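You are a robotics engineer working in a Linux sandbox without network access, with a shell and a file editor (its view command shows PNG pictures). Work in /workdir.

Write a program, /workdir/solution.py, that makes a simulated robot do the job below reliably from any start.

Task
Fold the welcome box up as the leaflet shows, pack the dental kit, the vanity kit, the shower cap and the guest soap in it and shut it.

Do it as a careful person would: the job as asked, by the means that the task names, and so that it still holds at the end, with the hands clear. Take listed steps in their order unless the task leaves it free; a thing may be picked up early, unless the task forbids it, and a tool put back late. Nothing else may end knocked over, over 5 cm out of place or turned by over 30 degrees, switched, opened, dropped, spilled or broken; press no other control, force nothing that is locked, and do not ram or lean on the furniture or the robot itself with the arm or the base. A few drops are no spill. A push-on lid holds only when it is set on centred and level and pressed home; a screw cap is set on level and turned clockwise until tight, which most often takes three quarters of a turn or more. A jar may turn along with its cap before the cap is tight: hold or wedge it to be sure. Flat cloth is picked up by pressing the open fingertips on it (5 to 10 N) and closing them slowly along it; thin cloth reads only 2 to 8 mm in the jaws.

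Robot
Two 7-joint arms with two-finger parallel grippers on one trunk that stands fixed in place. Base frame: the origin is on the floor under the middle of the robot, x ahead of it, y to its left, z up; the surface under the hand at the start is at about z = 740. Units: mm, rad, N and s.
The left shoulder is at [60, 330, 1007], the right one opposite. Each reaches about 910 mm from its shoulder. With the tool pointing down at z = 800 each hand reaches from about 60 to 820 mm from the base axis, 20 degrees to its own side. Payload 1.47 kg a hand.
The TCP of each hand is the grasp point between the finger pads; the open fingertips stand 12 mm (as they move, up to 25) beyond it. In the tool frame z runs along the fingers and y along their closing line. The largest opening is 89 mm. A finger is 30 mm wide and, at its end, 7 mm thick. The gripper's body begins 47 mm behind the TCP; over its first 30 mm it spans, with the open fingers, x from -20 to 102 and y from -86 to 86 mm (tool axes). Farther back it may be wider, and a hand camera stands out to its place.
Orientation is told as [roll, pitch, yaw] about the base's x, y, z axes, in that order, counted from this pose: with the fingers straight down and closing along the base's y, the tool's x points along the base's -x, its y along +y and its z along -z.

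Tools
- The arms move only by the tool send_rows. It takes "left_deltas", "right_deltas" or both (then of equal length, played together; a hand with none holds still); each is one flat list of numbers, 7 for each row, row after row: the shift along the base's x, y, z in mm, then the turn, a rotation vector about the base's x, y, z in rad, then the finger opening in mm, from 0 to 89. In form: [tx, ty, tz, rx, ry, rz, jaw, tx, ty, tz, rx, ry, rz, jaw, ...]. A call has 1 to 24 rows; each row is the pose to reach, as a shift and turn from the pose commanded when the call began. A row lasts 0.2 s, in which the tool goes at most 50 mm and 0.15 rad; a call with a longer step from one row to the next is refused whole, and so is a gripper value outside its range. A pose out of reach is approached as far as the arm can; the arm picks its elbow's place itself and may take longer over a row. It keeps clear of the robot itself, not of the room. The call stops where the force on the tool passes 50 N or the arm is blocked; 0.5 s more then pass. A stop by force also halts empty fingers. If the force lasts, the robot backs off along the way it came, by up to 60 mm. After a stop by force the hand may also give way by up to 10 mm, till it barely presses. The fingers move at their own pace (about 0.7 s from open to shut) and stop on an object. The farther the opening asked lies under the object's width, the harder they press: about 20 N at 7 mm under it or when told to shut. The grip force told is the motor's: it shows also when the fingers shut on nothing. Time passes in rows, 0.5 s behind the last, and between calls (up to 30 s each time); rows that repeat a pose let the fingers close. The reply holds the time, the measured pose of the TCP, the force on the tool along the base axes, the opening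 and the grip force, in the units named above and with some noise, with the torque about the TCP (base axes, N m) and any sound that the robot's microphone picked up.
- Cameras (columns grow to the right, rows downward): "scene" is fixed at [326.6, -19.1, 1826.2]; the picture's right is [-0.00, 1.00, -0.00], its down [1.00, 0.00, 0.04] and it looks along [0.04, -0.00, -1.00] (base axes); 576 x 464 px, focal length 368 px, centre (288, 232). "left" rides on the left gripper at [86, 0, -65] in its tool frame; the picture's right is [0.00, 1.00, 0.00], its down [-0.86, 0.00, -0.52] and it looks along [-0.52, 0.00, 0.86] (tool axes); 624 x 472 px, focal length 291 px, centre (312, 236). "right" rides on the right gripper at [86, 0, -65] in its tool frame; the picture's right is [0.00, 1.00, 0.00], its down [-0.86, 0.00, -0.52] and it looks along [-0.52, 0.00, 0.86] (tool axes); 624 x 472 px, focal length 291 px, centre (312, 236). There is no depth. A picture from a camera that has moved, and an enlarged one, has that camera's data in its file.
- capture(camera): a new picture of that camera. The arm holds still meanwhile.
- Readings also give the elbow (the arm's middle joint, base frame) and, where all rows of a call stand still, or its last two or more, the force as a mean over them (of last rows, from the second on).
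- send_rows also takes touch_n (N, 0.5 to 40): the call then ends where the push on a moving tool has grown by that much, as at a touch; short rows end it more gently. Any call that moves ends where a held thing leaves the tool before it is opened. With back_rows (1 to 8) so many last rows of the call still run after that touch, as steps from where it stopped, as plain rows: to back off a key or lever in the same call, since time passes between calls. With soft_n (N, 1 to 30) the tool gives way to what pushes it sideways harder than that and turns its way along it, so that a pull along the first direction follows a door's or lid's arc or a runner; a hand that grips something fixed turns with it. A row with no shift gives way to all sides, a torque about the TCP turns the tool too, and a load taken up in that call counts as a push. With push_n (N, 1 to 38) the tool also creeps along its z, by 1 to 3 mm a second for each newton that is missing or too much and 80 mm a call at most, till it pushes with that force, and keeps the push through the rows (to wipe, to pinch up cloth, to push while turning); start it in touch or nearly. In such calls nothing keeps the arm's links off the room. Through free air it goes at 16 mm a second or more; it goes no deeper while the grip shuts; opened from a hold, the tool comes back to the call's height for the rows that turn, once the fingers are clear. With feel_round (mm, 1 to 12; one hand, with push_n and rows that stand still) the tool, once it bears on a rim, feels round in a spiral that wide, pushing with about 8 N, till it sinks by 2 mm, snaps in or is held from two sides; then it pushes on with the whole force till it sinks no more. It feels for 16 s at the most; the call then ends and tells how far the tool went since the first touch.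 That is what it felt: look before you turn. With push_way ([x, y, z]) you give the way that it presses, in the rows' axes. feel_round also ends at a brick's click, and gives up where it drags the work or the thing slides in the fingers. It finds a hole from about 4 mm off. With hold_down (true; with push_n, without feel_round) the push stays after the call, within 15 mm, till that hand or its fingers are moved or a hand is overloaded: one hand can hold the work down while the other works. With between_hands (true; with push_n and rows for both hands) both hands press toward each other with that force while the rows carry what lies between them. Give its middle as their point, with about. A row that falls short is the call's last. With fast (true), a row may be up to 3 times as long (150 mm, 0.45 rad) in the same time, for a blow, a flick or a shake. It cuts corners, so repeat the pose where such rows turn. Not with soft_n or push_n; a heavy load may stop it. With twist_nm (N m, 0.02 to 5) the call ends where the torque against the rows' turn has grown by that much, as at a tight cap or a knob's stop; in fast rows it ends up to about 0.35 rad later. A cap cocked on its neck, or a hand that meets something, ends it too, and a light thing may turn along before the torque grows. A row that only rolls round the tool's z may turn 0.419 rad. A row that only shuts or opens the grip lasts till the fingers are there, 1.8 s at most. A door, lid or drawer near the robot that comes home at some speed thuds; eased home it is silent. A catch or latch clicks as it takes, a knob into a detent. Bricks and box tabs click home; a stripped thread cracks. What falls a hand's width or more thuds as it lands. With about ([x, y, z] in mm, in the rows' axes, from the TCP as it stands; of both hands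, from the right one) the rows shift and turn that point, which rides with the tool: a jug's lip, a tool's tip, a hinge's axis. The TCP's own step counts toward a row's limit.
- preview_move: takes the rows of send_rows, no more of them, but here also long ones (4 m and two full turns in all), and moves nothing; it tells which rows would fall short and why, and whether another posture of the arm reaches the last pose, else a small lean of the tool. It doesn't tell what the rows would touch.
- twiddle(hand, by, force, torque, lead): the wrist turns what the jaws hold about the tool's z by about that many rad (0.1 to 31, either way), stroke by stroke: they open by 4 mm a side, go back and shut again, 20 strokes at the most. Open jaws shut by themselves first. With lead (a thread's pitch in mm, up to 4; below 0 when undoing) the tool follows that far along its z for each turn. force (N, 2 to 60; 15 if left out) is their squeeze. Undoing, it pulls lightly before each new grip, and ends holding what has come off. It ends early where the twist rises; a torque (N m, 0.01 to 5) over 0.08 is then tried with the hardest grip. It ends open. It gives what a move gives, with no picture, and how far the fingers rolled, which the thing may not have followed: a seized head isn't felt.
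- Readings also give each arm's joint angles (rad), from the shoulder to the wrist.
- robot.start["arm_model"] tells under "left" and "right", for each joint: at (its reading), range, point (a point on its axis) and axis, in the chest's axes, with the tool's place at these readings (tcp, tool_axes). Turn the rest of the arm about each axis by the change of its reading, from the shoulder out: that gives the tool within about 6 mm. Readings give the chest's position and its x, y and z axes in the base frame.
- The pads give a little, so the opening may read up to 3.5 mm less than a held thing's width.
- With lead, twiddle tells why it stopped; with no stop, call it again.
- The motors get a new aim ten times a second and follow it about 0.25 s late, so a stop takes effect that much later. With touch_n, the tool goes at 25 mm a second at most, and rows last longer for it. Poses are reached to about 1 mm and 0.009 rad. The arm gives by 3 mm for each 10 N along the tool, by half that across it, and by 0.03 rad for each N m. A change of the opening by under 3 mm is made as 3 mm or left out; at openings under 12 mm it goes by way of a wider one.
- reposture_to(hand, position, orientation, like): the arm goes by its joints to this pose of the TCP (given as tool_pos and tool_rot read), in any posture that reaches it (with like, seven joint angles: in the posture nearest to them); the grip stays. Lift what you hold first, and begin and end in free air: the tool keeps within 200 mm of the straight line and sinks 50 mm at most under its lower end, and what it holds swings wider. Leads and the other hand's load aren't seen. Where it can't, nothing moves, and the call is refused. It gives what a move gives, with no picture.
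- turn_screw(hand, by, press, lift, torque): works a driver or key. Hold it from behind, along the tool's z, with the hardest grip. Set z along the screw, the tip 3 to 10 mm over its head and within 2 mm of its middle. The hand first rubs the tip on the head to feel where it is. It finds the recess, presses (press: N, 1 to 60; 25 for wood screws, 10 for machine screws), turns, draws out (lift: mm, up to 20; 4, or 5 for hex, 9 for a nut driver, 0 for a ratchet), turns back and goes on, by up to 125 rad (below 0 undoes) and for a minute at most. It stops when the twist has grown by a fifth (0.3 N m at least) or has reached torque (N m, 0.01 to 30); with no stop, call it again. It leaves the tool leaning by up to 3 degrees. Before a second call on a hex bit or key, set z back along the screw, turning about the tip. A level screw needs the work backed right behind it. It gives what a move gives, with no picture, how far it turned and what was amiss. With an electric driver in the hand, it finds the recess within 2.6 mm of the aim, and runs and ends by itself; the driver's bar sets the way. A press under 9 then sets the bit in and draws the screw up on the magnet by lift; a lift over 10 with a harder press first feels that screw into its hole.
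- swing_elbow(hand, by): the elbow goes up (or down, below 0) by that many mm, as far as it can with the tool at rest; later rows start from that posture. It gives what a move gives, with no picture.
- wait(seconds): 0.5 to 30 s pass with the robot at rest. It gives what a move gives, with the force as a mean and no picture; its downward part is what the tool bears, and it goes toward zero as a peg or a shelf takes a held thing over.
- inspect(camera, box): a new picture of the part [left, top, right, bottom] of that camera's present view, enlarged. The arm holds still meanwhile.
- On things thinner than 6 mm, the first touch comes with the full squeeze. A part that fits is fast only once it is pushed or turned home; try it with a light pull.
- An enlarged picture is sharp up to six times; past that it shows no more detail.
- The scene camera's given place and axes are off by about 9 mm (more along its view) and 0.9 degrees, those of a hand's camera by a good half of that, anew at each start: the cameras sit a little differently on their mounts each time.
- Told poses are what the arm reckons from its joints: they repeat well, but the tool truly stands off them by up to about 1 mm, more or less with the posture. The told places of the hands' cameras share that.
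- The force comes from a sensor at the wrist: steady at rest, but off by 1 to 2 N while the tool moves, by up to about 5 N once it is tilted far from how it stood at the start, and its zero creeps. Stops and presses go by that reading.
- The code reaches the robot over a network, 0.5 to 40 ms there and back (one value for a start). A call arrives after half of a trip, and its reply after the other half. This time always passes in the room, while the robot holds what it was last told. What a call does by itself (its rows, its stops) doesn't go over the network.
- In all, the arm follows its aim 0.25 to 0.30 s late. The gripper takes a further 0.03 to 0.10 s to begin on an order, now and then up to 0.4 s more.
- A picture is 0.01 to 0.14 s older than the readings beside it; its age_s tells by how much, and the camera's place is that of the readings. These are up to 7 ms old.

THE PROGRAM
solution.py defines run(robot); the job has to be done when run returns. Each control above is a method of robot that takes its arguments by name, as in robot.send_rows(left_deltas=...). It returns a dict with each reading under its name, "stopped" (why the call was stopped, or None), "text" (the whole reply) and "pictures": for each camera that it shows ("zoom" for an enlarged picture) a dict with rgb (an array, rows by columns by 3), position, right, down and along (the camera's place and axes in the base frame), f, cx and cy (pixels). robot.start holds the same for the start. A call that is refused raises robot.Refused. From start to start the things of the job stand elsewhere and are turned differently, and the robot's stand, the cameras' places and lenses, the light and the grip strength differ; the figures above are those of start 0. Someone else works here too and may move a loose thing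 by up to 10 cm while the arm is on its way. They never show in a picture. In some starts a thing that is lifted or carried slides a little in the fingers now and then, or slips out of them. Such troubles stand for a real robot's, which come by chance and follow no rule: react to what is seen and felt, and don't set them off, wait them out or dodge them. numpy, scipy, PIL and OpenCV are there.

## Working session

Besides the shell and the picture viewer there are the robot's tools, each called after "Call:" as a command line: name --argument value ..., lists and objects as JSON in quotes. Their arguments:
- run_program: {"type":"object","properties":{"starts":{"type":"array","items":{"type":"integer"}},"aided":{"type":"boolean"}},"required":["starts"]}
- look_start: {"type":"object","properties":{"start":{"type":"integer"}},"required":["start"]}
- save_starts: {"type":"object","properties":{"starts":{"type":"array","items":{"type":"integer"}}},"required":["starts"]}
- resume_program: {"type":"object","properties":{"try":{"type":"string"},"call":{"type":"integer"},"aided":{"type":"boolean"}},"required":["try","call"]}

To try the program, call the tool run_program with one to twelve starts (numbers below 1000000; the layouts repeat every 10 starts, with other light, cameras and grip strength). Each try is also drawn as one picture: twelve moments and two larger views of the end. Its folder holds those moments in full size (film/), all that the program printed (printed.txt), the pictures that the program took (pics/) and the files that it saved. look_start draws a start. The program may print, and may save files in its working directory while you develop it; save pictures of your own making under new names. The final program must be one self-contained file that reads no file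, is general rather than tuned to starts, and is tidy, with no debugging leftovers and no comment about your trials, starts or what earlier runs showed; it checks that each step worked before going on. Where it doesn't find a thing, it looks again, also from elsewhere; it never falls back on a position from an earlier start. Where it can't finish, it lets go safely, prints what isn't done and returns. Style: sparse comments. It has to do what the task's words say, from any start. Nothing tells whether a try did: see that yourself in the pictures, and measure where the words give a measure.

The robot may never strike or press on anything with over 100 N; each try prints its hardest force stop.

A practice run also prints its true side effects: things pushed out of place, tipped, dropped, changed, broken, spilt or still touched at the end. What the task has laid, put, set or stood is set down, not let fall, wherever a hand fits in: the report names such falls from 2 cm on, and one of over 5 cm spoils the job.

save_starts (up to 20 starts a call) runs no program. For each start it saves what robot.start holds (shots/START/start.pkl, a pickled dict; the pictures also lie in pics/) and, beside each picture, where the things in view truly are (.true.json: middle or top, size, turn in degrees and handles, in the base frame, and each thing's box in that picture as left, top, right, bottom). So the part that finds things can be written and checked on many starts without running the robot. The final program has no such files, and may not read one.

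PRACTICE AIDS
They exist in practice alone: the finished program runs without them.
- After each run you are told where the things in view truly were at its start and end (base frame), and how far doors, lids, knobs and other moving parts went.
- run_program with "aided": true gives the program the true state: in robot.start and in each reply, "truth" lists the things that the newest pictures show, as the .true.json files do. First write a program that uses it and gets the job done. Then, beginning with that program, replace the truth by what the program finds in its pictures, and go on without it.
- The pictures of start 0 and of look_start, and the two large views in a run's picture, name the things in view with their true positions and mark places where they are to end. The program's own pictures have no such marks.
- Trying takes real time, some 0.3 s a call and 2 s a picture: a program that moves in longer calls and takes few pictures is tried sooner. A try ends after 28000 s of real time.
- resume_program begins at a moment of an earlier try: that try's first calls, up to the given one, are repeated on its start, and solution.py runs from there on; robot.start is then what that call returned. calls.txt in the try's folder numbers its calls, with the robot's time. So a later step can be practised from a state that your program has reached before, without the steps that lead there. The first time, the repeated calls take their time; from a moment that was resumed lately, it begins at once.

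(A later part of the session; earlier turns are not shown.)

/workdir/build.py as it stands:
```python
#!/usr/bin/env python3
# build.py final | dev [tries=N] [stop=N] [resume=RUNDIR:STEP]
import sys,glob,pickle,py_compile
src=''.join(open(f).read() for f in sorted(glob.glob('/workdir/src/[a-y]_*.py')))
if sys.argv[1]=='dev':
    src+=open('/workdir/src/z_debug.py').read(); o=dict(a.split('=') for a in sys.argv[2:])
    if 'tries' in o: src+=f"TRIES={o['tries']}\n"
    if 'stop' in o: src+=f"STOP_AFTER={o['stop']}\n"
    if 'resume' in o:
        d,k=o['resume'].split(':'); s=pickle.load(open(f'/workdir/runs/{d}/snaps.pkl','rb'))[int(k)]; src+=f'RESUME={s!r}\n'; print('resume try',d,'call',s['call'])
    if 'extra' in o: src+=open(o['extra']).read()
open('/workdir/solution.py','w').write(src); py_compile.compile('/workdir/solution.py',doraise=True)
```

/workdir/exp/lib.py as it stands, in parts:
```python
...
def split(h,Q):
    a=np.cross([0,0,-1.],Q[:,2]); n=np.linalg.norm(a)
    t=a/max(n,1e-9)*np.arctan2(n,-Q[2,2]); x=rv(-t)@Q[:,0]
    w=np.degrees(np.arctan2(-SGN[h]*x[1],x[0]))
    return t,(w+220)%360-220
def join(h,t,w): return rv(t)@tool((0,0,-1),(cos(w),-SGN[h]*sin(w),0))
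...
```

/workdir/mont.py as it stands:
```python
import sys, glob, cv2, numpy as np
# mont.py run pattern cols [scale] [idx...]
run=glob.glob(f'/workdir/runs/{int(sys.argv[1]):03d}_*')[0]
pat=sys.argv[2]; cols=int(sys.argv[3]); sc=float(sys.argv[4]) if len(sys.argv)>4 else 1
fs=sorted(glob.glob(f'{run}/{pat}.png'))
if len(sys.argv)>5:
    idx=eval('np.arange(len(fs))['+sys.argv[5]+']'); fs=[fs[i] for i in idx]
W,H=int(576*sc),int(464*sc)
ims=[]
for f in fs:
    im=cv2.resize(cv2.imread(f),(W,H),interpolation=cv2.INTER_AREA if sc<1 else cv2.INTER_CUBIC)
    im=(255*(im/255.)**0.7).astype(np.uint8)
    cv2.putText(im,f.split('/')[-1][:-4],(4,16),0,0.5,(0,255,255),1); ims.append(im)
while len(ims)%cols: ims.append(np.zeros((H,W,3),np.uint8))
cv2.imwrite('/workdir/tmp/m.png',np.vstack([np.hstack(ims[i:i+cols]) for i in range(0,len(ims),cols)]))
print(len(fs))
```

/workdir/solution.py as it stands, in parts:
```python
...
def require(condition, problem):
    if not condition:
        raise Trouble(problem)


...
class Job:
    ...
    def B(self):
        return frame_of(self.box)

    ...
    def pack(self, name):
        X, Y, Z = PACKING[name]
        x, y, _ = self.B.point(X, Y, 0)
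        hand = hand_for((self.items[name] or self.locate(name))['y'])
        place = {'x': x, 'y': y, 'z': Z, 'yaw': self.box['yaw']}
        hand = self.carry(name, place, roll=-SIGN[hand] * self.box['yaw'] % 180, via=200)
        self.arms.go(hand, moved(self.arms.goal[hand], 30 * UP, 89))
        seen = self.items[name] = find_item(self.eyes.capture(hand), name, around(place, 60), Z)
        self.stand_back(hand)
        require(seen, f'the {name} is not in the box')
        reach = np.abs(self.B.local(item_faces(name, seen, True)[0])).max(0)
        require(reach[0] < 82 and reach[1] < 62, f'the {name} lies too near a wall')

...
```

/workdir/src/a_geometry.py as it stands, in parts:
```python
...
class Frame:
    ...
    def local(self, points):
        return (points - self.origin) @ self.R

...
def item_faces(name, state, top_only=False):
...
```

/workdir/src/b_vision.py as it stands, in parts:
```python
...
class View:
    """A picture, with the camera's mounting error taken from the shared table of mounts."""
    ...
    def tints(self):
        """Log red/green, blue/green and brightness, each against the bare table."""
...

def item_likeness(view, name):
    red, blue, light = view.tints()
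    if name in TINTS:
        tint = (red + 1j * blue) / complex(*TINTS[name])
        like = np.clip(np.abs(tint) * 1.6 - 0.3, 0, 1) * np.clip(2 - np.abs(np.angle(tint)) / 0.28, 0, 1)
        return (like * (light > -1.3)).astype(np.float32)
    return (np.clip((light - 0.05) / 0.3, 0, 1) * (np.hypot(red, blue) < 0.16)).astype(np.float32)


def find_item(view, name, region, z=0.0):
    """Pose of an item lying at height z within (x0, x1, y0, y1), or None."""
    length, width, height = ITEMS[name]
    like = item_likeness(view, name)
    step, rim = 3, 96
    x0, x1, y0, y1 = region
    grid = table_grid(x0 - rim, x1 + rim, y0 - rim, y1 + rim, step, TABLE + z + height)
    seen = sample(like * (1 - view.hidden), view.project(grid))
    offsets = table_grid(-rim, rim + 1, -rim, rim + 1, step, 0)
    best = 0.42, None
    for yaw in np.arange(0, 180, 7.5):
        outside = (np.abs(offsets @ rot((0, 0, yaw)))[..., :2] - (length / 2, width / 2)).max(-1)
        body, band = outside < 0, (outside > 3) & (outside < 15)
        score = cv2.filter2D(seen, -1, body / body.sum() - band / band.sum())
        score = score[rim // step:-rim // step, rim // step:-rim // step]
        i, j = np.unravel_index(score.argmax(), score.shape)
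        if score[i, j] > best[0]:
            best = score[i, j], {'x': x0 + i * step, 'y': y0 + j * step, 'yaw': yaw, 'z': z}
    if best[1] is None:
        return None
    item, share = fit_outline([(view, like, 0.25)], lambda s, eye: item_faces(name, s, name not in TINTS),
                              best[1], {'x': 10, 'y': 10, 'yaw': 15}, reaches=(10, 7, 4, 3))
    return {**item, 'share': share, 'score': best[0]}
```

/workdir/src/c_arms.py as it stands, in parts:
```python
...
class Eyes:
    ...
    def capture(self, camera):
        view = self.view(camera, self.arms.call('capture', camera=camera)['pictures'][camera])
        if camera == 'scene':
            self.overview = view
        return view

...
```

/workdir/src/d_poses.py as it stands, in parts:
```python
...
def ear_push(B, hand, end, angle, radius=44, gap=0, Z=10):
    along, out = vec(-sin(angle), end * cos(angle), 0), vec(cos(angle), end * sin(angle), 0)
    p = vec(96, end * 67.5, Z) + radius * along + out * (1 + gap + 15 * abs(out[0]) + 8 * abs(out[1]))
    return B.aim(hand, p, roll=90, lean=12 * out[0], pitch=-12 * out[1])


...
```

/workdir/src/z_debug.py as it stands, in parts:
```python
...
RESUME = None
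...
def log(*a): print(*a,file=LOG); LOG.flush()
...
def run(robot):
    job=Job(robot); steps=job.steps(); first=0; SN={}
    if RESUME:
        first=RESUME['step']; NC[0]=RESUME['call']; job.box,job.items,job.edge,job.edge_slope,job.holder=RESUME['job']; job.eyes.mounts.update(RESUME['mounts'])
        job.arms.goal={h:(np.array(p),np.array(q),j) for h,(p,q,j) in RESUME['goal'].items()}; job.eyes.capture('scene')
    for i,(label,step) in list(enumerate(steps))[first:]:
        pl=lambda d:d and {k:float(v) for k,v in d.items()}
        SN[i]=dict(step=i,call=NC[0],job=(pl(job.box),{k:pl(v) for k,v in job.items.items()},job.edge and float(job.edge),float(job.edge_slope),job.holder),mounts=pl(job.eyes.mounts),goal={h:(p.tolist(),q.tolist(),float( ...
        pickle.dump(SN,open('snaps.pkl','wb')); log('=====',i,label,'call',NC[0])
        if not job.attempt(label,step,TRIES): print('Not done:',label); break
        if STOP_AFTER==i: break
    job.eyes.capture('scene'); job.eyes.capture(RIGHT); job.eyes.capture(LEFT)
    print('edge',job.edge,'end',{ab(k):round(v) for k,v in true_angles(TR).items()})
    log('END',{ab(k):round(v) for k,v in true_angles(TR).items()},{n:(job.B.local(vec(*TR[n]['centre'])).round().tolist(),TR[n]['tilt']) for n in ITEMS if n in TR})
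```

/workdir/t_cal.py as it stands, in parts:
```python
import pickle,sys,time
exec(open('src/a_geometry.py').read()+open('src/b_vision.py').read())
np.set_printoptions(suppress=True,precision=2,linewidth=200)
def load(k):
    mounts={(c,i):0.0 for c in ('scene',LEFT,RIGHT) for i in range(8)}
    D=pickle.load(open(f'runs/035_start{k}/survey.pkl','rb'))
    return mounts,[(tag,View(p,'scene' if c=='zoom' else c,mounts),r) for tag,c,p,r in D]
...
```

```bash
cd /workdir && cat > lg.sh <<'E'
#!/bin/bash
# lg.sh RUN [from-line-regex] : compact log
d=$(ls -d /workdir/runs/$(printf %03d $1)_* | head -1); [ -n "$3" ] && d=/workdir/runs/$(printf %03d $1)_start$3
sed -n "/${2:-=====}/,\$p" $d/log.txt | grep -v ' capt \| insp ' | sed 's/ send / /; s/, /,/g; s/STOP stopped in row/STOP row/; s/: the force on the tool changed by as much.*/ touch/' | cut -c1-200
E
chmod +x lg.sh; ./lg.sh 40
```

```text
===== 2 fold up the sides call 48
49 75.3 slide_to/press |r [525,-85,762] F=[0.3,-0.3,-0.2] w=88.8 
50 76.4 slide_to/press |r [525,-85,756] F=[-0.2,-0.1,0.8] w=88.8  STOP row 1 (right hand) touch
51 77.6 press/bear_down |r [526,-85,756] F=[-4.3,-2.5,15.9] w=89.3 
   OBS [533.6,-36.0,261.3] err [0.6,0.2,0.2] 
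54 82.3 slide_to/drag |r [457,-48,754] F=[2.4,-1.6,12.1] w=90.7 
   OBS [474.8,4.7,-86.9] err [0.6,0.1,0.2] 
57 83.6 press/lift |r [451,-49,815] F=[-0.3,-0.3,0.1] w=88.8  STOP row 2 (right hand): the held thing left the tool; the commanded pose is now the measured one
58 84.5 press/lift |r [457,-49,824] F=[0.0,-0.5,-0.2] w=88.8 
59 86.5 slide_to/press |r [477,-45,762] F=[0.1,-0.2,0.2] w=88.8 
60 87.6 slide_to/press |r [478,-45,756] F=[0.4,-0.4,0.4] w=88.8  STOP row 1 (right hand) touch
61 88.8 press/bear_down |r [478,-45,756] F=[-2.2,-4.0,15.0] w=89.3 
   OBS [473.9,5.2,-86.9] err [0.7,0.2,-0.0] 
64 91.8 slide_to/drag |r [458,-48,754] F=[2.5,-1.5,12.9] w=90.5 
   OBS [457.2,5.2,-81.4] err [0.8,0.4,-0.1] 
67 94.8 slide_to/drag |r [446,-53,754] F=[4.2,-2.6,12.3] w=90.7 
   OBS [445.6,3.1,-78.0] err [0.6,0.3,0.0] 
70 96.5 slide_to/drag |r [443,-54,754] F=[2.7,-0.3,16.0] w=90.7 
   OBS [443.1,2.1,-77.1] err [1.1,0.5,0.2] 
73 99.9 fold_sides/fold_side |l [343,163,772] F=[0.0,-0.1,0.1] w=0.0 
74 102.0 fold_sides/fold_side |l [346,150,746] F=[-1.4,3.6,-0.5] w=0.0 
75 105.8 fold_sides/fold_side |l [428,72,792] F=[-0.7,2.3,2.5] w=0.0 LS=140 LFE=-4 LBE=-4
76 114.3 wait fold_side/wait LFE=-7 LBE=-7
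77 115.9 fold_sides/fold_side |l [412,142,828] F=[-0.1,0.4,0.0] w=0.0 LS=83 LFE=-1 LBE=-1
78 119.1 fold_side/stand_back |l [473,254,961] F=[-0.2,-0.3,0.1] w=88.8 
   OBS [442.5,0.4,-76.8] err [0.9,0.6,0.1] LS=84/83
81 120.6 stand_back/lift |r [438,-57,815] F=[0.0,-0.4,0.1] w=88.8  STOP row 2 (right hand): the held thing left the tool; the commanded pose is now the measured one
82 121.3 stand_back/lift |r [443,-54,824] F=[0.0,-0.5,0.0] w=88.8 
83 123.7 press/stand_back |r [472,-253,962] F=[-0.5,0.0,-0.1] w=88.8 
84 126.1 slide_to/press |l [432,49,761] F=[-0.2,0.1,0.0] w=88.8 
85 127.3 slide_to/press |l [432,48,756] F=[-0.8,0.0,1.5] w=88.8  STOP row 1 (left hand) touch
86 128.5 press/bear_down |l [433,48,756] F=[-3.2,0.1,14.5] w=89.3 
   OBS [440.8,-0.2,-77.0] err [0.6,0.2,0.1] 
89 133.1 slide_to/drag |l [459,44,753] F=[2.2,-4.1,15.4] w=90.7 
   OBS [455.0,-4.3,-95.1] err [0.6,0.1,0.0] 
92 136.1 slide_to/drag |l [452,47,752] F=[2.5,-3.9,13.9] w=91.2 
   OBS [445.5,-0.1,-101.3] err [0.7,-0.1,0.1] 
95 139.8 fold_sides/fold_side |r [346,-164,772] F=[0.0,-0.7,0.2] w=0.0 
96 141.9 fold_sides/fold_side |r [349,-149,746] F=[-1.7,-4.9,-0.4] w=0.0 
97 145.7 fold_sides/fold_side |r [431,-70,792] F=[-1.1,-2.0,2.8] w=0.0 RS=139 RFE=-3 RBE=-3
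98 154.2 wait fold_side/wait 
99 155.9 fold_sides/fold_side |r [417,-141,828] F=[0.3,-0.5,0.2] w=0.0 RS=82 RFE=-1 RBE=-1
100 159.3 fold_side/stand_back |r [475,-254,962] F=[-0.3,-0.6,0.0] w=88.3 
   OBS [445.9,4.3,-101.5] err [0.9,0.3,-0.0] RS=83/82
===== 3 fold in the ears call 102
103 162.4 slide_to/drag |l [493,43,750] F=[-1.1,-2.3,15.8] w=91.7 
   OBS [487.8,-2.8,-93.2] err [1.2,0.0,0.1] 
106 165.4 slide_to/drag |l [500,46,750] F=[1.2,-3.2,14.1] w=91.2 
   OBS [497.2,1.0,-90.5] err [1.0,-0.0,0.1] 
109 167.8 fold_ears/fold_ear |r [380,-131,773] F=[0.1,-0.8,0.0] w=0.0 
110 170.4 fold_ears/fold_ear |r [430,-46,774] F=[-0.7,0.0,0.2] w=0.0 RFE=112 NOTE right hand out of reach,approached as far as the arm can row 10 (row 10: the arm would meet the other arm; short by 13
111 171.6 let_go/grip |r [430,-46,774] F=[-0.8,-0.2,0.1] w=19.9 RFE=125
112 172.6 _run_code/let_go |r [420,-42,820] F=[-0.2,-0.2,-0.1] w=19.9 RS=74 RFE=78 NOTE right hand out of reach,approached as far as the arm can row 2 (row 2: the arm would meet the other arm; short b
113 173.5 let_go/grip |l [500,46,749] F=[1.7,-3.0,14.6] w=91.2 
114 174.6 _run_code/let_go |l [496,60,818] F=[-0.2,-0.1,0.1] w=88.8  STOP row 2 (left hand): the held thing left the tool; the commanded pose is now the measured one
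115 175.3 _run_code/let_go |l [502,57,829] F=[-0.2,0.0,0.0] w=88.8 
116 177.5 let_go/stand_back |l [527,255,961] F=[-0.2,-0.2,-0.2] w=88.8 
END {'fro': 0,'top': 0,'inn': 0,'bac': 0,'RS': 74,'RFE': 79,'RBE': -1,'LS': 82,'LFE': -1,'LBE': -1} {'dental kit': ([292.0,159.0,9.0],0),'vanity kit': ([320.0,38.0,9.0],0),'shower cap': ([-259.0,201.0
```

```bash
cd /workdir && grep -n "def ears" -A14 exp/*.py | cut -c1-220; grep -n "fold_ear" exp/*.py | cut -c1-200; cut -c1-200 runs/023*/printed.txt | head -50
```

```text
exp/e4.py:8:    fold_ear(b,B,'left',-1)
exp/e4.py:9:    fold_ear(b,B,'left',1)
exp/prim.py:44:def fold_ear(b,B,h,e,top=162,hold=3.0):
[81.3] LBE=-1 LFE=45 LS=82 | l p=[378.8, 76.0, 773.3] e=[0.8, -0.0, -0.5] F=[-0.2, 0.5, 0.0] w=0.0
[83.5] LBE=-1 LFE=156 LS=78 | l p=[463.6, 59.4, 774.5] e=[0.8, -0.8, 0.7] F=[-0.3, -0.2, 0.3] w=0.0
[89.2] rest LBE=-1 LFE=89 LS=78 | l p=[398.4, 55.1, 833.8] e=[0.2, 0.0, -0.0] F=[-0.1, 0.0, -0.2] w=0.0
[93.0] LBE=43 LLW=0 LS=82 | l p=[613.7, 80.6, 773.5] e=[1.3, 1.0, -0.3] F=[0.3, 0.6, 0.1] w=0.0
[95.2] LBE=156 LFE=89 LS=78 | l p=[529.2, 60.9, 774.5] e=[1.0, -0.3, 0.7] F=[0.2, 0.1, -0.1] w=0.0
[100.7] rest LBE=88 LLW=0 LS=78 | l p=[592.8, 57.9, 833.4] e=[-0.1, -0.1, -0.4] F=[0.1, 0.1, -0.2] w=0.0
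STOP stopped in row 2 (right hand): the held thing left the tool; the commanded pose is now the measured one
Box(495.4,0.0,-89.1)
[109.2] RBE=43 RLW=0 RS=83 | r p=[614.2, -76.9, 774.5] e=[0.4, -0.9, 0.7] F=[-0.2, -0.7, 0.3] w=0.0
[111.4] RBE=145 RFE=-1 RS=77 | r p=[535.2, -61.3, 777.4] e=[6.2, -1.1, 3.6] F=[15.7, 4.5, -1.0] w=0.0
[117.1] rest RBE=82 RLW=0 RS=77 | r p=[593.7, -55.1, 834.4] e=[0.1, -0.0, 0.6] F=[-0.4, -0.2, 0.2] w=0.0
[120.8] RBE=82 RFE=47 RS=82 | r p=[379.5, -79.5, 773.9] e=[0.1, 0.1, 0.1] F=[-0.3, -0.2, 0.0] w=0.0
[123.0] RBE=82 RFE=156 RS=79 | r p=[464.3, -61.3, 774.6] e=[0.7, -0.1, 0.8] F=[0.1, 0.0, 0.1] w=0.0
[128.6] rest RBE=82 RFE=89 RS=79 | r p=[398.7, -57.6, 834.1] e=[-0.2, 0.4, 0.3] F=[0.4, -0.5, -0.1] w=0.0
BW=0 FW=-0 IW=0 LBE=88 LFE=89 LS=78 RBE=82 RFE=89 RS=79 WT=0
```

```bash
cd /workdir && cat exp/e4.py exp/e6.py 2>/dev/null | cut -c1-220; grep -n "hold_pose" exp/*.py | cut -c1-200; python3 mont.py 40 'film/*' 4 0.5
```

```text
def run(robot):
    b=Bot(robot); B=boxfit(b)
    b.go('left',[400,300,950])
    drag(b,B,Box((425,0),-90)); B=boxfit(b); print(B.c,B.yaw)
    B=fold_side(b,B,'right'); print(B.c,B.yaw)
    b.rel('left',[0,0,30])
    B=fold_side(b,B,'left'); B=boxfit(b); print(B.c,B.yaw)
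    fold_ear(b,B,'left',-1)
    fold_ear(b,B,'left',1)
    b.zoom(B.P(0,0,0),70)
    b.cap('left'); b.cap('right')
def run(robot):
    b=Bot(robot); b.cap('scene'); edge=360
    B=boxfit(b)
    lift_off(b,'left',70)
    grip_side(b,B,'left'); B=boxfit(b); print(B)
    fold_front(b,B,'right')
    print(ang(b)); b.cap('right'); b.zoom(B.P(0,0,0),60)
exp/e5.py:26:        travel(b,{o:hover(hold_pose(B,o),8),h:hover(side_pose(B,h,158,0),8)},z=860)
exp/prim.py:18:def hold_pose(B,h,X=52,Y=22,jaw=45,lean=8): return B.aim(h,(X,Y,2),w=90,lean=lean,jaw=jaw,off=(15*(lean>10),0))
exp/prim.py:35:    travel(b,{o:hover(hold_pose(B,o,48,0,89),8),h:side_tip(B,h,190,-80,80)})
12
```

View /workdir/tmp/m.png

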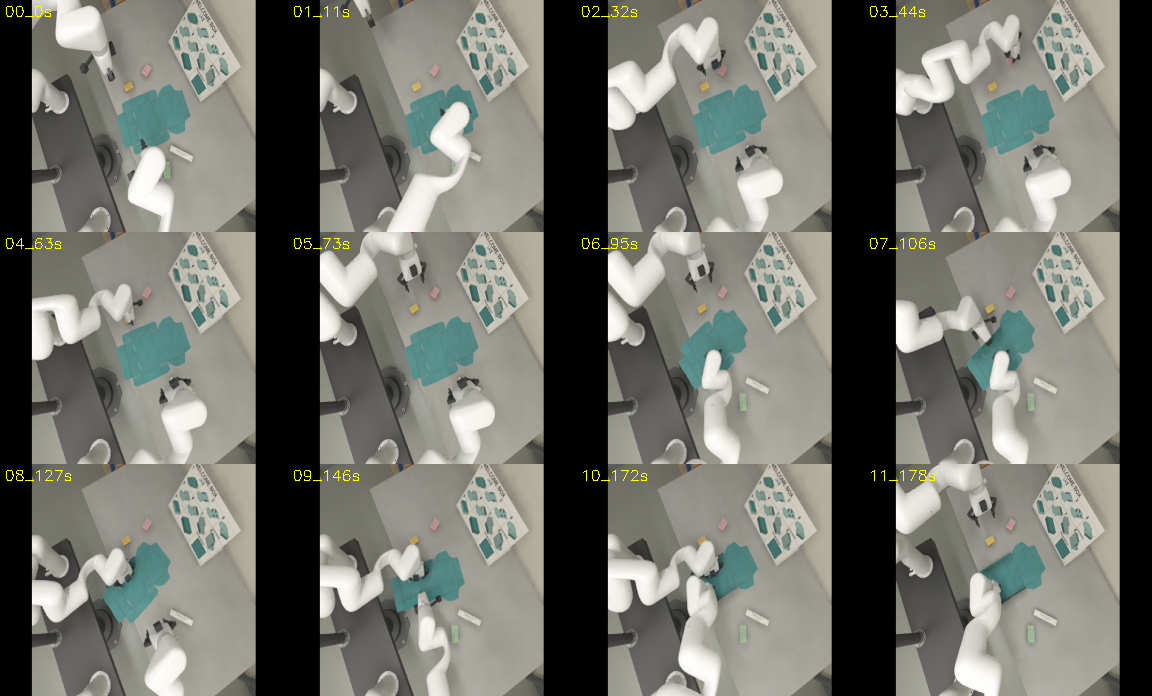

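```bash
cd /workdir && python3 - <<'E'
p='src/d_poses.py'; s=open(p).read()
s=s.replace("lean=12 * out[0], pitch=-12 * out[1])","lean=12 * max(out[0], 0), pitch=-12 * out[1])")
open(p,'w').write(s)
p='src/z_debug.py'; s=open(p).read()
s=s.replace("job.arms.goal={h:(np.array(p),np.array(q),j) for h,(p,q,j) in RESUME['goal'].items()}; job.eyes.capture('scene')","job.arms.goal={h:(np.array(p),np.array(q),j) for h,(p,q,j) in RESUME['goal'].items()}; job.eyes.capture('scene')")
open(p,'w').write(s)
E
./build.py dev resume=040_start1:3; head -5 runs/040_start1/calls.txt; tail -3 runs/040_start1/calls.txt; grep -n "" runs/040_start1/calls.txt | sed -n '100,104p'
```

```text
resume try 040_start1 call 102
1 2.2 s send_rows
2 2.2 s capture
3 2.7 s inspect
4 5.3 s send_rows
5 5.3 s capture
117 177.6 s capture
118 177.6 s capture
119 177.7 s capture
100:100 159.3 s send_rows
101:101 159.4 s inspect
102:102 159.4 s capture
103:103 162.4 s send_rows
104:104 162.4 s inspect
```

Call:
resume_program --try "040_start1" --call 102 --aided true

```text
start 1: the program ran to its end; ended at 372 s after 127 calls; force stops 0; side effects: none; picture: runs/041_start1/film.png
truly, at the start (base frame, mm): welcome box middle [532.0, -36.0, 741.0], turned -99.0 degrees; dental kit middle [653.0, -293.0, 749.0], turned -50.0 degrees; welcome box inside top [533.0, -37.0, 742.0], turned -99.0 degrees; vanity kit middle [532.0, -319.0, 749.0], turned 63.0 degrees; shower cap middle [671.0, 208.0, 749.0], turned -153.0 degrees; guest soap middle [515.0, 182.0, 749.0], turned 1.0 degrees; welcome box right front ear middle [418.0, -142.0, 741.0], turned to -0.0 degrees (shut 90.0, open 0.0); welcome box right side middle [514.0, -157.0, 741.0], turned to 0.0 degrees (shut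 90.0, open 0.0); welcome box right back ear middle [608.0, -171.0, 741.0], turned to 0.0 degrees (shut 90.0, open 0.0); welcome box left front ear middle [455.0, 99.0, 741.0], turned to -0.0 degrees (shut 90.0, open 0.0); welcome box front wall middle [438.0, -22.0, 741.0], turned to -0.0 degrees (shut 90.0, open 0.0); welcome box wall top middle [410.0, -18.0, 741.0], turned to -0.0 degrees (shut 90.0, open 0.0); welcome box inner wall middle [382.0, -13.0, 741.0], turned to -0.0 degrees (shut 90.0, open 0.0); welcome box left side middle [551.0, 84.0, 741.0], turned to 0.0 degrees (shut 90.0, open 0.0); welcome box back wall middle [627.0, -51.0, 741.0], turned to -0.0 degrees (shut 90.0, open 0.0); welcome box right lid wing middle [704.0, -177.0, 741.0], turned to 0.0 degrees (shut 90.0, open 0.0)
truly, at the end (base frame, mm): welcome box middle [491.0, -3.0, 741.0], turned -85.0 degrees; dental kit middle [529.0, 0.0, 751.0], turned -85.0 degrees; welcome box inside top [493.0, -3.0, 742.0], turned -85.0 degrees; vanity kit middle [532.0, -319.0, 749.0], turned 63.0 degrees; shower cap middle [701.0, 258.0, 749.0], turned -152.0 degrees; guest soap middle [526.0, 242.0, 749.0], turned 1.0 degrees; welcome box left lid wing middle [642.0, 98.0, 826.0], turned to 103.5 degrees (shut 90.0, open 0.0); welcome box right side middle [500.0, -100.0, 767.0], turned to 88.7 degrees (shut 90.0, open 0.0); welcome box left side middle [483.0, 93.0, 767.0], turned to 88.7 degrees (shut 90.0, open 0.0); welcome box right lid wing middle [657.0, -79.0, 827.0], turned to 99.3 degrees (shut 90.0, open 0.0); welcome box left back ear middle [552.0, 71.0, 767.0], turned to 91.0 degrees (shut 90.0, open 0.0); welcome box right back ear middle [564.0, -66.0, 767.0], turned to 90.7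 degrees (shut 90.0, open 0.0); welcome box wall top middle [424.0, -9.0, 794.0], turned to 76.3 degrees (shut 90.0, open 0.0); welcome box lid middle [657.0, 11.0, 808.0], turned to 0.1 degrees (shut 90.0, open 0.0); welcome box lid flap middle [712.0, 16.0, 868.0], turned to 54.2 degrees (shut 90.0, open 0.0); welcome box inner wall middle [427.0, -9.0, 769.0], turned to 102.7 degrees (shut 90.0, open 0.0)
truly, parts that move: welcome box right front ear turns from 90 (shut) to 0 (open) degrees: -0 at the start, -4.4 to 159.5 on the way, 89.6 at the end; welcome box right side turns from 90 (shut) to 0 (open) degrees: 0 at the start, 0 to 139.8 on the way, 88.7 at the end; welcome box right back ear turns from 90 (shut) to 0 (open) degrees: 0 at the start, -4.4 to 158.5 on the way, 90.7 at the end; welcome box left front ear turns from 90 (shut) to 0 (open) degrees: -0 at the start, -6.6 to 160 on the way, 89.6 at the end; welcome box front wall turns from 90 (shut) to 0 (open) degrees: -0 at the start, -0 to 90.6 on the way, 89.6 at the end; welcome box wall top turns from 90 (shut) to 0 (open) degrees: -0 at the start, -0 to 90.7 on the way, 76.3 at the end; welcome box inner wall turns from 90 (shut) to 0 (open) degrees: -0 at the start, -0 to 107 on the way, 102.7 at the end; welcome box left side turns from 90 (shut) to 0 (open) degrees: 0 at the start, 0 to 140.9 on the way, 88.7 at the end
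Trying to pack the dental kit: the dental kit lies too near a wall.
Not done: pack the dental kit
edge 376.0 end {'fro': 90, 'top': 76, 'inn': 103, 'bac': 35, 'lid': 0, 'fla': 54, 'RS': 89, 'RW': 99, 'RFE': 90, 'RBE': 91, 'LS': 89, 'LW': 104, 'LBE': 91}
```

```bash
cd /workdir && ./lg.sh 41
```

```text
===== 3 fold in the ears call 103
104 162.1 slide_to/drag |l [492,42,751] F=[-0.8,-3.4,15.0] w=91.7 RS=82 LS=82
   OBS [487.9,-2.8,-92.9] err [0.7,-0.0,0.0] 
107 165.2 slide_to/drag |l [500,46,749] F=[1.8,-3.9,14.1] w=91.7 
   OBS [498.0,1.7,-90.4] err [0.8,-0.1,0.1] 
110 167.6 fold_ears/fold_ear |r [382,-129,774] F=[-0.1,-0.4,0.0] w=0.0 
111 170.6 fold_ears/fold_ear |r [465,-62,775] F=[-0.5,0.0,0.0] w=0.0 RS=79 RFE=159
112 174.1 wait fold_ear/wait 
113 176.1 fold_ears/fold_ear |r [400,-55,833] F=[-0.1,-0.6,0.4] w=0.0 RFE=91
114 178.5 fold_ears/fold_ear |r [613,-132,774] F=[-0.3,-0.5,0.2] w=0.0 
115 182.3 fold_ears/fold_ear |r [531,-63,774] F=[-0.1,0.1,0.2] w=0.0 RBE=158
116 185.8 wait fold_ear/wait 
117 187.8 fold_ears/fold_ear |r [596,-55,833] F=[-0.6,-0.3,0.0] w=0.0 RBE=91
118 191.2 fold_ears/stand_back |r [528,-255,961] F=[-0.6,-1.0,-0.1] w=88.8 
119 192.1 stand_back/lift |l [496,49,809] F=[-0.2,0.0,-0.2] w=88.8  STOP row 2 (left hand): the held thing left the tool; the commanded pose is now the measured one
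120 192.9 stand_back/lift |l [500,46,819] F=[0.2,-0.2,0.2] w=88.8 
121 195.3 press/stand_back |l [528,254,961] F=[0.0,-0.3,-0.1] w=88.8 
122 197.4 fold_ears/press |r [498,-50,770] F=[-0.2,-0.5,0.0] w=60.0 
123 198.5 fold_ears/press |r [497,-50,766] F=[-0.5,-0.5,1.0] w=60.0  STOP row 1 (right hand) touch
124 199.7 press/bear_down |r [498,-50,765] F=[-3.8,-3.2,16.4] w=61.9 
   OBS [496.6,4.5,-90.3] err [1.0,0.5,-0.1] 
127 202.1 fold_ears/fold_ear |l [381,138,773] F=[0.1,-0.1,0.2] w=0.0 
128 205.2 fold_ears/fold_ear |l [464,70,774] F=[0.0,-0.1,-0.1] w=0.0 LS=80 LFE=160
129 208.8 wait fold_ear/wait 
130 210.9 fold_ears/fold_ear |l [398,62,834] F=[-0.1,0.0,-0.3] w=0.0 LFE=91
131 213.4 fold_ears/fold_ear |l [612,137,773] F=[0.0,0.1,-0.1] w=0.0 
132 217.2 fold_ears/fold_ear |l [530,69,773] F=[0.1,-0.2,0.2] w=0.0 LBE=159
133 220.8 wait fold_ear/wait 
134 222.9 fold_ears/fold_ear |l [594,60,833] F=[-0.2,0.1,0.2] w=0.0 LBE=91
135 225.2 fold_ears/stand_back |l [527,254,961] F=[0.0,0.1,0.2] w=88.8 
136 226.2 stand_back/lift |r [498,-51,827] F=[-0.6,-0.4,-0.2] w=60.0  STOP row 2 (right hand): the held thing left the tool; the commanded pose is now the measured one
137 227.1 stand_back/lift |r [498,-49,834] F=[-0.3,-0.3,0.0] w=60.0 
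138 229.3 fold_ears/stand_back |r [526,-254,961] F=[-0.8,0.0,0.2] w=88.8 
   OBS [497.0,4.6,-90.2] err [1.0,0.6,-0.2] RFE=92/91 RBE=100/91 LFE=92/91 LBE=95/91
===== 4 fold and lock the front wall call 141
142 234.2 fold_front/hold_side |l [523,105,825] F=[-0.1,0.2,0.1] w=43.9 
143 235.3 fold_front/hold_side |l [522,99,772] F=[0.0,0.0,-0.1] w=30.0 
144 236.5 hold_side/grip |l [522,99,772] F=[0.0,0.1,0.0] w=1.9 LS=92
145 237.7 hold_side/bear_down |l [523,99,772] F=[-3.6,0.8,12.8] w=1.9 
   OBS [498.7,3.8,-89.9] err [1.0,-0.2,0.2] RBE=100/91
148 241.9 _run_code/fold_front |r [287,-15,773] F=[0.1,-0.1,-0.4] w=0.0 
149 244.3 _run_code/fold_front |r [304,-14,744] F=[-1.9,-0.7,-0.6] w=0.0 
150 246.8 _run_code/fold_front |r [410,-14,844] F=[-0.5,-0.4,-0.4] w=0.0 fro=82 top=7 inn=6
151 249.4 _run_code/fold_front |r [434,-13,812] F=[-1.1,0.3,3.2] w=42.0 fro=91 top=71 inn=12 RS=86 RFE=106 LFE=93
152 250.4 _run_code/fold_front |r [437,-14,806] F=[-1.2,-0.2,2.9] w=38.9 top=90 RS=91 RFE=103
153 251.4 _run_code/fold_front |r [442,-13,806] F=[2.5,-2.9,12.5] w=37.9 
154 252.4 _run_code/fold_front |r [444,-13,804] F=[3.3,-2.5,16.5] w=34.8 top=75 inn=42 RFE=101
155 253.9 _run_code/fold_front |r [438,-13,790] F=[0.9,-0.3,1.4] w=25.7 fro=88 top=85 inn=67 RS=89 RFE=90 LFE=90
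156 255.2 _run_code/fold_front |r [439,-14,783] F=[0.9,-0.5,1.6] w=25.7 top=88 inn=69
157 256.1 _run_code/fold_front |r [438,-14,778] F=[0.9,0.2,1.1] w=20.9 top=91 inn=73
158 257.5 _run_code/fold_front |r [434,-14,777] F=[3.7,0.2,1.1] w=10.3 top=76 inn=99
159 259.1 _run_code/fold_front |r [432,-14,777] F=[0.9,-0.4,2.0] w=6.5 fro=90 top=73 inn=107
160 260.5 _run_code/fold_front |r [431,-14,777] F=[-0.1,-0.3,-0.2] w=24.7 top=75 inn=104
161 261.5 fold_front/lift |r [430,-14,848] F=[-0.3,-0.2,-0.2] w=24.7 
162 262.9 fold_front/grip |l [523,100,766] F=[1.0,0.4,3.4] w=30.5 
163 264.0 fold_front/lift |l [522,100,839] F=[-0.1,0.3,-0.2] w=30.0 
164 267.6 fold_front/stand_back |r [530,-254,961] F=[-0.1,-0.1,0.0] w=88.8 |l [528,254,961] F=[-0.1,-0.2,0.0] w=88.3 
   OBS [500.7,-0.1,-89.5] err [0.9,0.1,-0.1] fro=88/90 top=89/75 inn=96/104
===== 5 fold the back wall,wings and flap call 167
168 270.5 fold_lid/raise_lid |l [432,29,826] F=[-0.2,0.3,0.0] w=34.8 
169 271.7 fold_lid/raise_lid |l [433,28,779] F=[-0.1,0.1,0.1] w=34.8 
170 273.1 raise_lid/grip |l [433,28,779] F=[-0.1,0.0,0.0] w=6.5 
171 274.6 fold_lid/raise_lid |l [416,29,777] F=[0.3,0.0,0.0] w=6.5 bac=-3
172 279.6 fold_lid/raise_lid |r [678,-130,855] F=[0.1,-0.7,0.4] w=59.5 
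173 281.2 raise_lid/grip |r [678,-130,855] F=[-0.5,-0.4,0.4] w=1.9 
174 283.3 fold_lid/raise_lid |r [665,-130,833] F=[2.0,-2.3,0.6] w=1.9 |l [433,29,780] F=[-2.2,0.9,0.1] w=6.5 lid=4
175 285.1 fold_lid/raise_lid |r [572,-130,873] F=[0.7,-1.4,2.5] w=1.9 bac=87
176 286.2 raise_lid/grip |r [572,-130,872] F=[0.3,-0.7,0.7] w=13.9 bac=83
177 287.0 fold_lid/raise_lid |r [572,-90,872] F=[0.3,-3.0,-0.1] w=13.9 lid=6
178 288.2 raise_lid/grip |r [572,-89,872] F=[0.8,-3.1,0.8] w=2.9 bac=89 lid=2 RW=-5
179 289.6 raise_lid/grip |l [433,29,780] F=[-0.2,0.1,-0.1] w=30.5 lid=7 LS=90
180 290.6 raise_lid/lift |l [432,29,849] F=[0.1,0.2,0.0] w=30.5 bac=83
181 292.1 _run_code/fold_lid |l [480,200,900] F=[-0.1,0.0,0.0] w=30.5 
182 297.8 fold_lid/fold_wing |l [608,206,875] F=[-0.4,0.0,0.0] w=50.4 
183 301.6 fold_lid/fold_wing |l [570,84,872] F=[-0.9,1.1,0.0] w=50.4 bac=81 LW=141
184 303.0 fold_wing/grip |l [570,83,872] F=[-1.5,-1.4,0.3] w=6.7 LW=172
185 304.4 fold_lid/grip |r [571,-88,872] F=[-0.1,-0.8,0.6] w=40.1 RW=-1
186 305.6 _run_code/fold_lid |r [573,-204,873] F=[-0.3,-0.4,0.5] w=40.1 
187 309.3 fold_lid/fold_wing |r [572,-82,872] F=[-0.7,-2.1,0.4] w=49.9 lid=9 RW=137
188 310.7 fold_wing/grip |r [572,-82,872] F=[0.9,-1.3,0.4] w=6.5 RW=172
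189 314.2 wait fold_lid/wait 
190 315.6 fold_lid/grip |r [571,-82,872] F=[-0.1,-1.1,0.4] w=59.5 RW=131
191 316.8 _run_code/fold_lid |r [572,-181,872] F=[0.2,-0.5,0.4] w=59.5 RW=99
192 322.2 _run_code/fold_lid |r [594,-72,1013] F=[0.0,-0.3,0.2] w=0.0 
193 325.8 _run_code/fold_lid |r [534,-49,938] F=[0.0,-0.3,1.5] w=0.0 fla=110
194 327.1 _run_code/fold_lid |r [562,-50,998] F=[-0.4,-0.1,-0.2] w=0.0 fla=55
195 328.6 fold_lid/stand_back |r [531,-253,960] F=[0.1,-0.4,-0.4] w=88.8 
196 331.2 _run_code/fold_lid |l [667,84,828] F=[-0.7,-0.3,0.8] w=6.7 bac=39 lid=3
197 332.8 _run_code/fold_lid |l [650,80,847] F=[-0.6,0.0,0.0] w=59.5 bac=41 lid=0 LW=104
198 334.8 _run_code/fold_lid |l [650,191,848] F=[-0.4,-0.2,0.2] w=59.5 bac=35
199 340.8 fold_lid/stand_back |l [530,254,962] F=[-0.3,-0.1,-0.1] w=88.8 
   OBS [491.5,-3.4,-84.9] err [0.1,-0.1,-0.0] top=88/76 bac=34/35 fla=53/54 RW=104/99 RBE=100/91 LW=105/104
===== 6 pack the dental kit call 202
203 343.6 carry/pick |r [654,-294,832] F=[-0.4,-0.1,0.1] w=88.8 
   ITEM dental kit right ([652.95,-293.14,129.81,0.83,1.0],[-0.1,-0.1,-0.2,0.0])
205 345.1 carry/pick |r [654,-293,790] F=[-0.1,0.0,0.1] w=54.0 
206 347.0 carry/pick |r [654,-293,774] F=[-0.2,0.0,0.2] w=54.0  STOP row 5 (right hand) touch
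207 348.0 pick/grip |r [654,-293,774] F=[-0.2,-0.1,0.2] w=54.0 
208 349.0 pick/lift |r [654,-292,833] F=[-0.2,0.3,-0.7] w=54.0 
209 350.2 carry/pick |r [653,-294,832] F=[-0.3,-0.1,-0.1] w=88.8 
   ITEM dental kit right ([735.82,-307.29,130.23,0.46,1.0],[0.8,-0.3,0.2,0.0])
211 351.7 carry/pick |r [735,-309,833] F=[-0.3,-0.2,0.3] w=88.8 
   ITEM dental kit right ([735.64,-306.44,130.24,0.82,1.0],[0.6,0.6,0.2,0.0])
213 353.2 carry/pick |r [735,-306,790] F=[0.0,-0.4,0.1] w=54.0 
214 354.7 carry/pick |r [735,-307,772] F=[-0.2,-0.2,0.3] w=54.0 
215 356.1 pick/grip |r [735,-307,772] F=[-0.2,-0.3,0.3] w=29.5 
216 360.1 pack/carry |r [529,-1,844] F=[-0.1,-0.4,-0.3] w=29.5 
   INHAND dental kit [0.0,0.0,0.0] ([-0.2,0.0,-0.0],0)
218 361.6 pack/carry |r [529,-1,783] F=[-0.1,0.2,-0.6] w=29.5 
219 363.9 pack/carry |r [529,0,774] F=[-0.7,-0.2,0.7] w=29.5  STOP row 9 (right hand) touch
220 365.1 carry/grip |r [529,0,774] F=[-0.5,-0.2,0.1] w=37.2 
221 366.1 carry/lift |r [529,-1,844] F=[-0.4,0.0,-0.2] w=37.2 
222 367.4 _run_code/pack |r [529,-1,873] F=[-0.4,0.0,-0.2] w=88.8 
   ITEM dental kit right ([529.84,-9.04,94.79,0.55,0.68],[0.8,-9.0,-0.2,0.0])
224 369.7 pack/stand_back |r [522,-253,961] F=[-0.3,0.3,0.1] w=88.8 
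225 370.5 let_go/stand_back |r [521,-255,962] F=[-0.1,-0.5,0.0] w=88.8 
226 371.4 let_go/stand_back |l [522,254,961] F=[-0.3,0.2,-0.2] w=88.8 
END {'fro': 90,'top': 76,'inn': 103,'bac': 35,'lid': 0,'fla': 54,'RS': 89,'RW': 99,'RFE': 90,'RBE': 91,'LS': 89,'LW': 104,'LBE': 91} {'dental kit': ([-0.0,38.0,11.0],0),'vanity kit': ([318.0,12.0,9.0]
```

```bash
cd /workdir && ls runs/041_start1/pics | grep png | tail -8; python3 mont.py 41 'pics/*' 3 0.7 -6:
```

```text
243_right.png
249_right.png
251_right.png
257_right.png
263_right.png
267_scene.png
268_right.png
269_left.png
6
```

View /workdir/tmp/m.png

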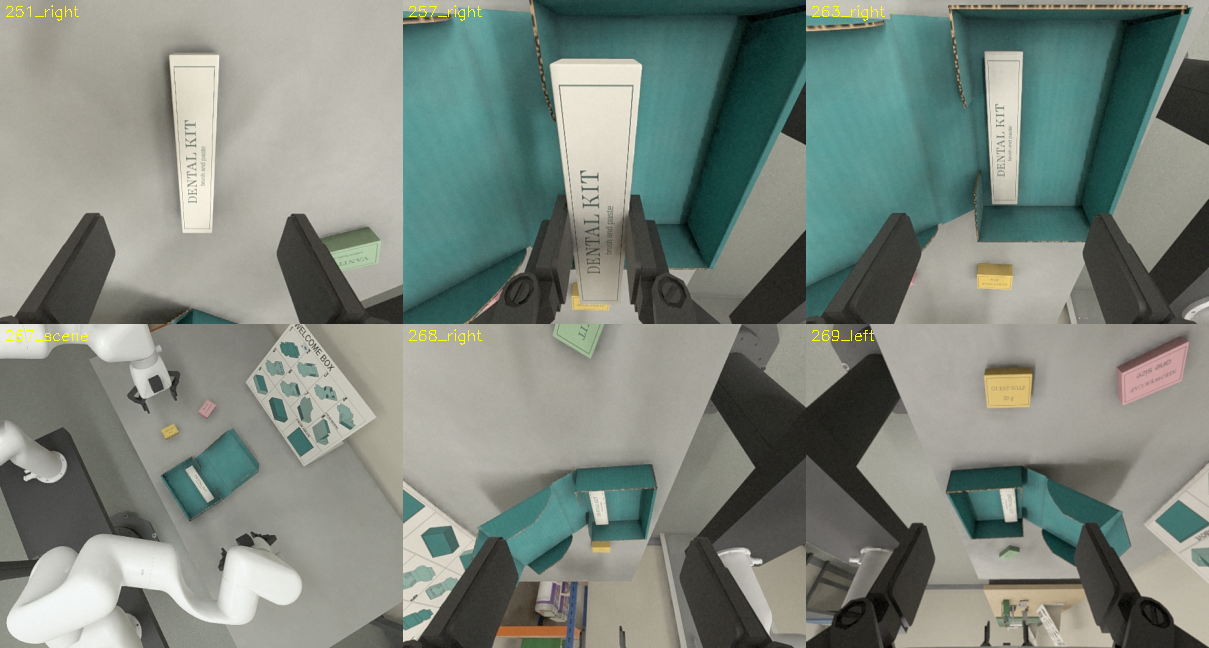

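```bash
cd /workdir && cat > tv.py <<'E'
import json,pickle,glob,sys
from PIL import Image
exec(''.join(open(f).read() for f in sorted(glob.glob('/workdir/src/[a-y]_*.py'))))
def rundir(n,s=None): return sorted(glob.glob(f'/workdir/runs/{n:03d}_start{"*" if s is None else s}'))[0]
def loadpic(d,name,mounts):
    j=json.load(open(f'{d}/pics/{name}.json')); rgb=np.array(Image.open(f'{d}/pics/{name}.png').convert('RGB'))
    cam=name.split('_')[1]; cam='scene' if cam=='zoom' else cam
    return View({**j,'rgb':rgb},cam,mounts)
E
cat runs/041_start1/pics/263_right.json | head -c 600; cat > tmp/t.py <<'E'
exec(open('/workdir/tv.py').read())
d=rundir(41); sn=pickle.load(open(d+'/snaps.pkl','rb'))[6]
v=loadpic(d,'263_right',sn['mounts']); r,b,l=v.tints()
for row in range(70,300,20): print(row,np.round([r[row,285],b[row,285],l[row,285]],2),v.rgb[row,285])
E
python3 tmp/t.py
```

```text
{"position": [536.9, -87.6, 937.8], "right": [-0.9965, -0.084, 0.001], "down": [-0.0712, 0.8515, 0.5194], "along": [-0.0446, 0.5174, -0.8546], "f": 290.7, "cx": 312.0, "cy": 236.0, "age_s": 0.031}70 [-0.6   0.06 -0.79] [31. 61. 60.]
90 [-0.01 -0.    0.17] [177. 177. 162.]
110 [ 0.01 -0.01  0.22] [182. 177. 160.]
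130 [ 0.01 -0.01  0.28] [197. 192. 175.]
150 [ 0.01 -0.02  0.28] [220. 215. 196.]
170 [ 0.02 -0.03  0.12] [123. 115.  98.]
190 [ 0.02 -0.02  0.29] [222. 215. 196.]
210 [ 0.01 -0.01  0.38] [221. 216. 196.]
230 [-0.   -0.01  0.19] [196. 193. 177.]
250 [-0.04 -0.03 -0.31] [ 99. 100.  89.]
270 [-0.24 -0.03 -1.17] [14. 25. 20.]
290 [-0.51  0.01 -1.05] [27. 50. 46.]
```

```bash
cd /workdir && python3 - <<'E'
p='src/b_vision.py'; s=open(p).read()
s=s.replace("def item_likeness(view, name):","def item_likeness(view, name, on_card=False):")
s=s.replace("""    return (np.clip((light - 0.05) / 0.3, 0, 1) * (np.hypot(red, blue) < 0.16)).astype(np.float32)""",
"""    white = np.clip((light + (1 if on_card else -0.05)) / 0.3, 0, 1)
    return (white * (np.hypot(red, blue) < 0.16)).astype(np.float32)""")
s=s.replace("    like = item_likeness(view, name)\n    step, rim","    like = item_likeness(view, name, z > 0)\n    step, rim")
open(p,'w').write(s)
p='src/e_job.py'; s=open(p).read()
s=s.replace("""        reach = np.abs(self.B.local(item_faces(name, seen, True)[0])).max(0)
        require(reach[0] < 82 and reach[1] < 62, f'the {name} lies too near a wall')""",
"""        X, Y, _ = self.B.local(item_faces(name, seen, True)[0]).T
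        require(np.abs(X).max() < 85 and -50 < Y.min(), f'the {name} lies in the way of the lid')""")
open(p,'w').write(s)
E
cat > tmp/t.py <<'E'
exec(open('/workdir/tv.py').read())
d=rundir(41); sn=pickle.load(open(d+'/snaps.pkl','rb'))[6]
v=loadpic(d,'263_right',sn['mounts']); print(find_item(v,'dental kit',(470,590,-60,60),2))
v=loadpic(d,'267_scene',sn['mounts']); print(find_item(v,'dental kit',(470,590,-60,60),2))
E
python3 tmp/t.py; ./build.py dev resume=041_start1:6
```

```text
{'x': np.float64(529.1895413706725), 'y': np.float64(-0.2772623788814977), 'yaw': np.float64(94.8841081558546), 'z': 2, 'share': np.float64(1.0), 'score': np.float32(0.94281715)}
{'x': np.float64(527.818169556763), 'y': np.float64(1.4349495733753395), 'yaw': np.float64(96.05256109465975), 'z': 2, 'share': np.float64(0.4305555555555556), 'score': np.float32(0.93925524)}
resume try 041_start1 call 202
```

Call:
resume_program --try "041_start1" --call 202 --aided true

```text
start 1: the program ran to its end; ended at 487 s after 97 calls; force stops 0; side effects: none; picture: runs/042_start1/film.png
truly, at the start (base frame, mm): welcome box middle [532.0, -36.0, 741.0], turned -99.0 degrees; dental kit middle [653.0, -293.0, 749.0], turned -50.0 degrees; welcome box inside top [533.0, -37.0, 742.0], turned -99.0 degrees; vanity kit middle [532.0, -319.0, 749.0], turned 63.0 degrees; shower cap middle [671.0, 208.0, 749.0], turned -153.0 degrees; guest soap middle [515.0, 182.0, 749.0], turned 1.0 degrees; welcome box right front ear middle [418.0, -142.0, 741.0], turned to -0.0 degrees (shut 90.0, open 0.0); welcome box right side middle [514.0, -157.0, 741.0], turned to 0.0 degrees (shut 90.0, open 0.0); welcome box right back ear middle [608.0, -171.0, 741.0], turned to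 0.0 degrees (shut 90.0, open 0.0); welcome box left front ear middle [455.0, 99.0, 741.0], turned to -0.0 degrees (shut 90.0, open 0.0); welcome box front wall middle [438.0, -22.0, 741.0], turned to -0.0 degrees (shut 90.0, open 0.0); welcome box wall top middle [410.0, -18.0, 741.0], turned to -0.0 degrees (shut 90.0, open 0.0); welcome box inner wall middle [382.0, -13.0, 741.0], turned to -0.0 degrees (shut 90.0, open 0.0); welcome box left side middle [551.0, 84.0, 741.0], turned to 0.0 degrees (shut 90.0, open 0.0); welcome box back wall middle [627.0, -51.0, 741.0], turned to -0.0 degrees (shut 90.0, open 0.0); welcome box right lid wing middle [704.0, -177.0, 741.0], turned to 0.0 degrees (shut 90.0, open 0.0)
truly, at the end (base frame, mm): welcome box middle [488.0, -5.0, 741.0], turned -84.0 degrees; welcome box right side middle [498.0, -101.0, 767.0], turned to 89.5 degrees (shut 90.0, open 0.0); welcome box right lid wing middle [500.0, -94.0, 771.0], turned to 98.9 degrees (shut 90.0, open 0.0); welcome box left side middle [478.0, 91.0, 767.0], turned to 89.5 degrees (shut 90.0, open 0.0); welcome box left lid wing middle [482.0, 83.0, 771.0], turned to 103.0 degrees (shut 90.0, open 0.0); welcome box right back ear middle [562.0, -66.0, 767.0], turned to 89.8 degrees (shut 90.0, open 0.0); welcome box lid middle [494.0, -5.0, 791.0], turned to 94.1 degrees (shut 90.0, open 0.0); welcome box wall top middle [421.0, -12.0, 794.0], turned to 77.0 degrees (shut 90.0, open 0.0); welcome box back wall middle [558.0, 2.0, 767.0], turned to 87.8 degrees (shut 90.0, open 0.0); welcome box inner wall middle [424.0, -12.0, 768.0], turned to 102.1 degrees (shut 90.0, open 0.0); welcome box lid flap middle [427.0, -11.0, 766.0], turned to 85.8 degrees (shut 90.0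, open 0.0); welcome box front wall middle [419.0, -12.0, 767.0], turned to 89.6 degrees (shut 90.0, open 0.0)
truly, parts that move: welcome box right front ear turns from 90 (shut) to 0 (open) degrees: -0 at the start, -0.9 to 159.5 on the way, 89.6 at the end; welcome box right side turns from 90 (shut) to 0 (open) degrees: 0 at the start, 0 to 91.5 on the way, 89.5 at the end; welcome box right back ear turns from 90 (shut) to 0 (open) degrees: 0 at the start, -0.9 to 158.5 on the way, 89.8 at the end; welcome box left front ear turns from 90 (shut) to 0 (open) degrees: -0 at the start, -0.6 to 160 on the way, 89.6 at the end; welcome box front wall turns from 90 (shut) to 0 (open) degrees: -0 at the start, -0 to 90.6 on the way, 89.6 at the end; welcome box wall top turns from 90 (shut) to 0 (open) degrees: -0 at the start, -0 to 90.7 on the way, 77 at the end; welcome box inner wall turns from 90 (shut) to 0 (open) degrees: -0 at the start, -0 to 107 on the way, 102.1 at the end; welcome box left side turns from 90 (shut) to 0 (open) degrees: 0 at the start, 0 to 91.5 on the way, 89.5 at the end
edge 376.0 end {'fro': 90, 'top': 77, 'inn': 102, 'bac': 88, 'lid': 94, 'fla': 86, 'RS': 90, 'RW': 99, 'RBE': 90, 'LS': 90, 'LW': 103, 'LBE': 90}
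```

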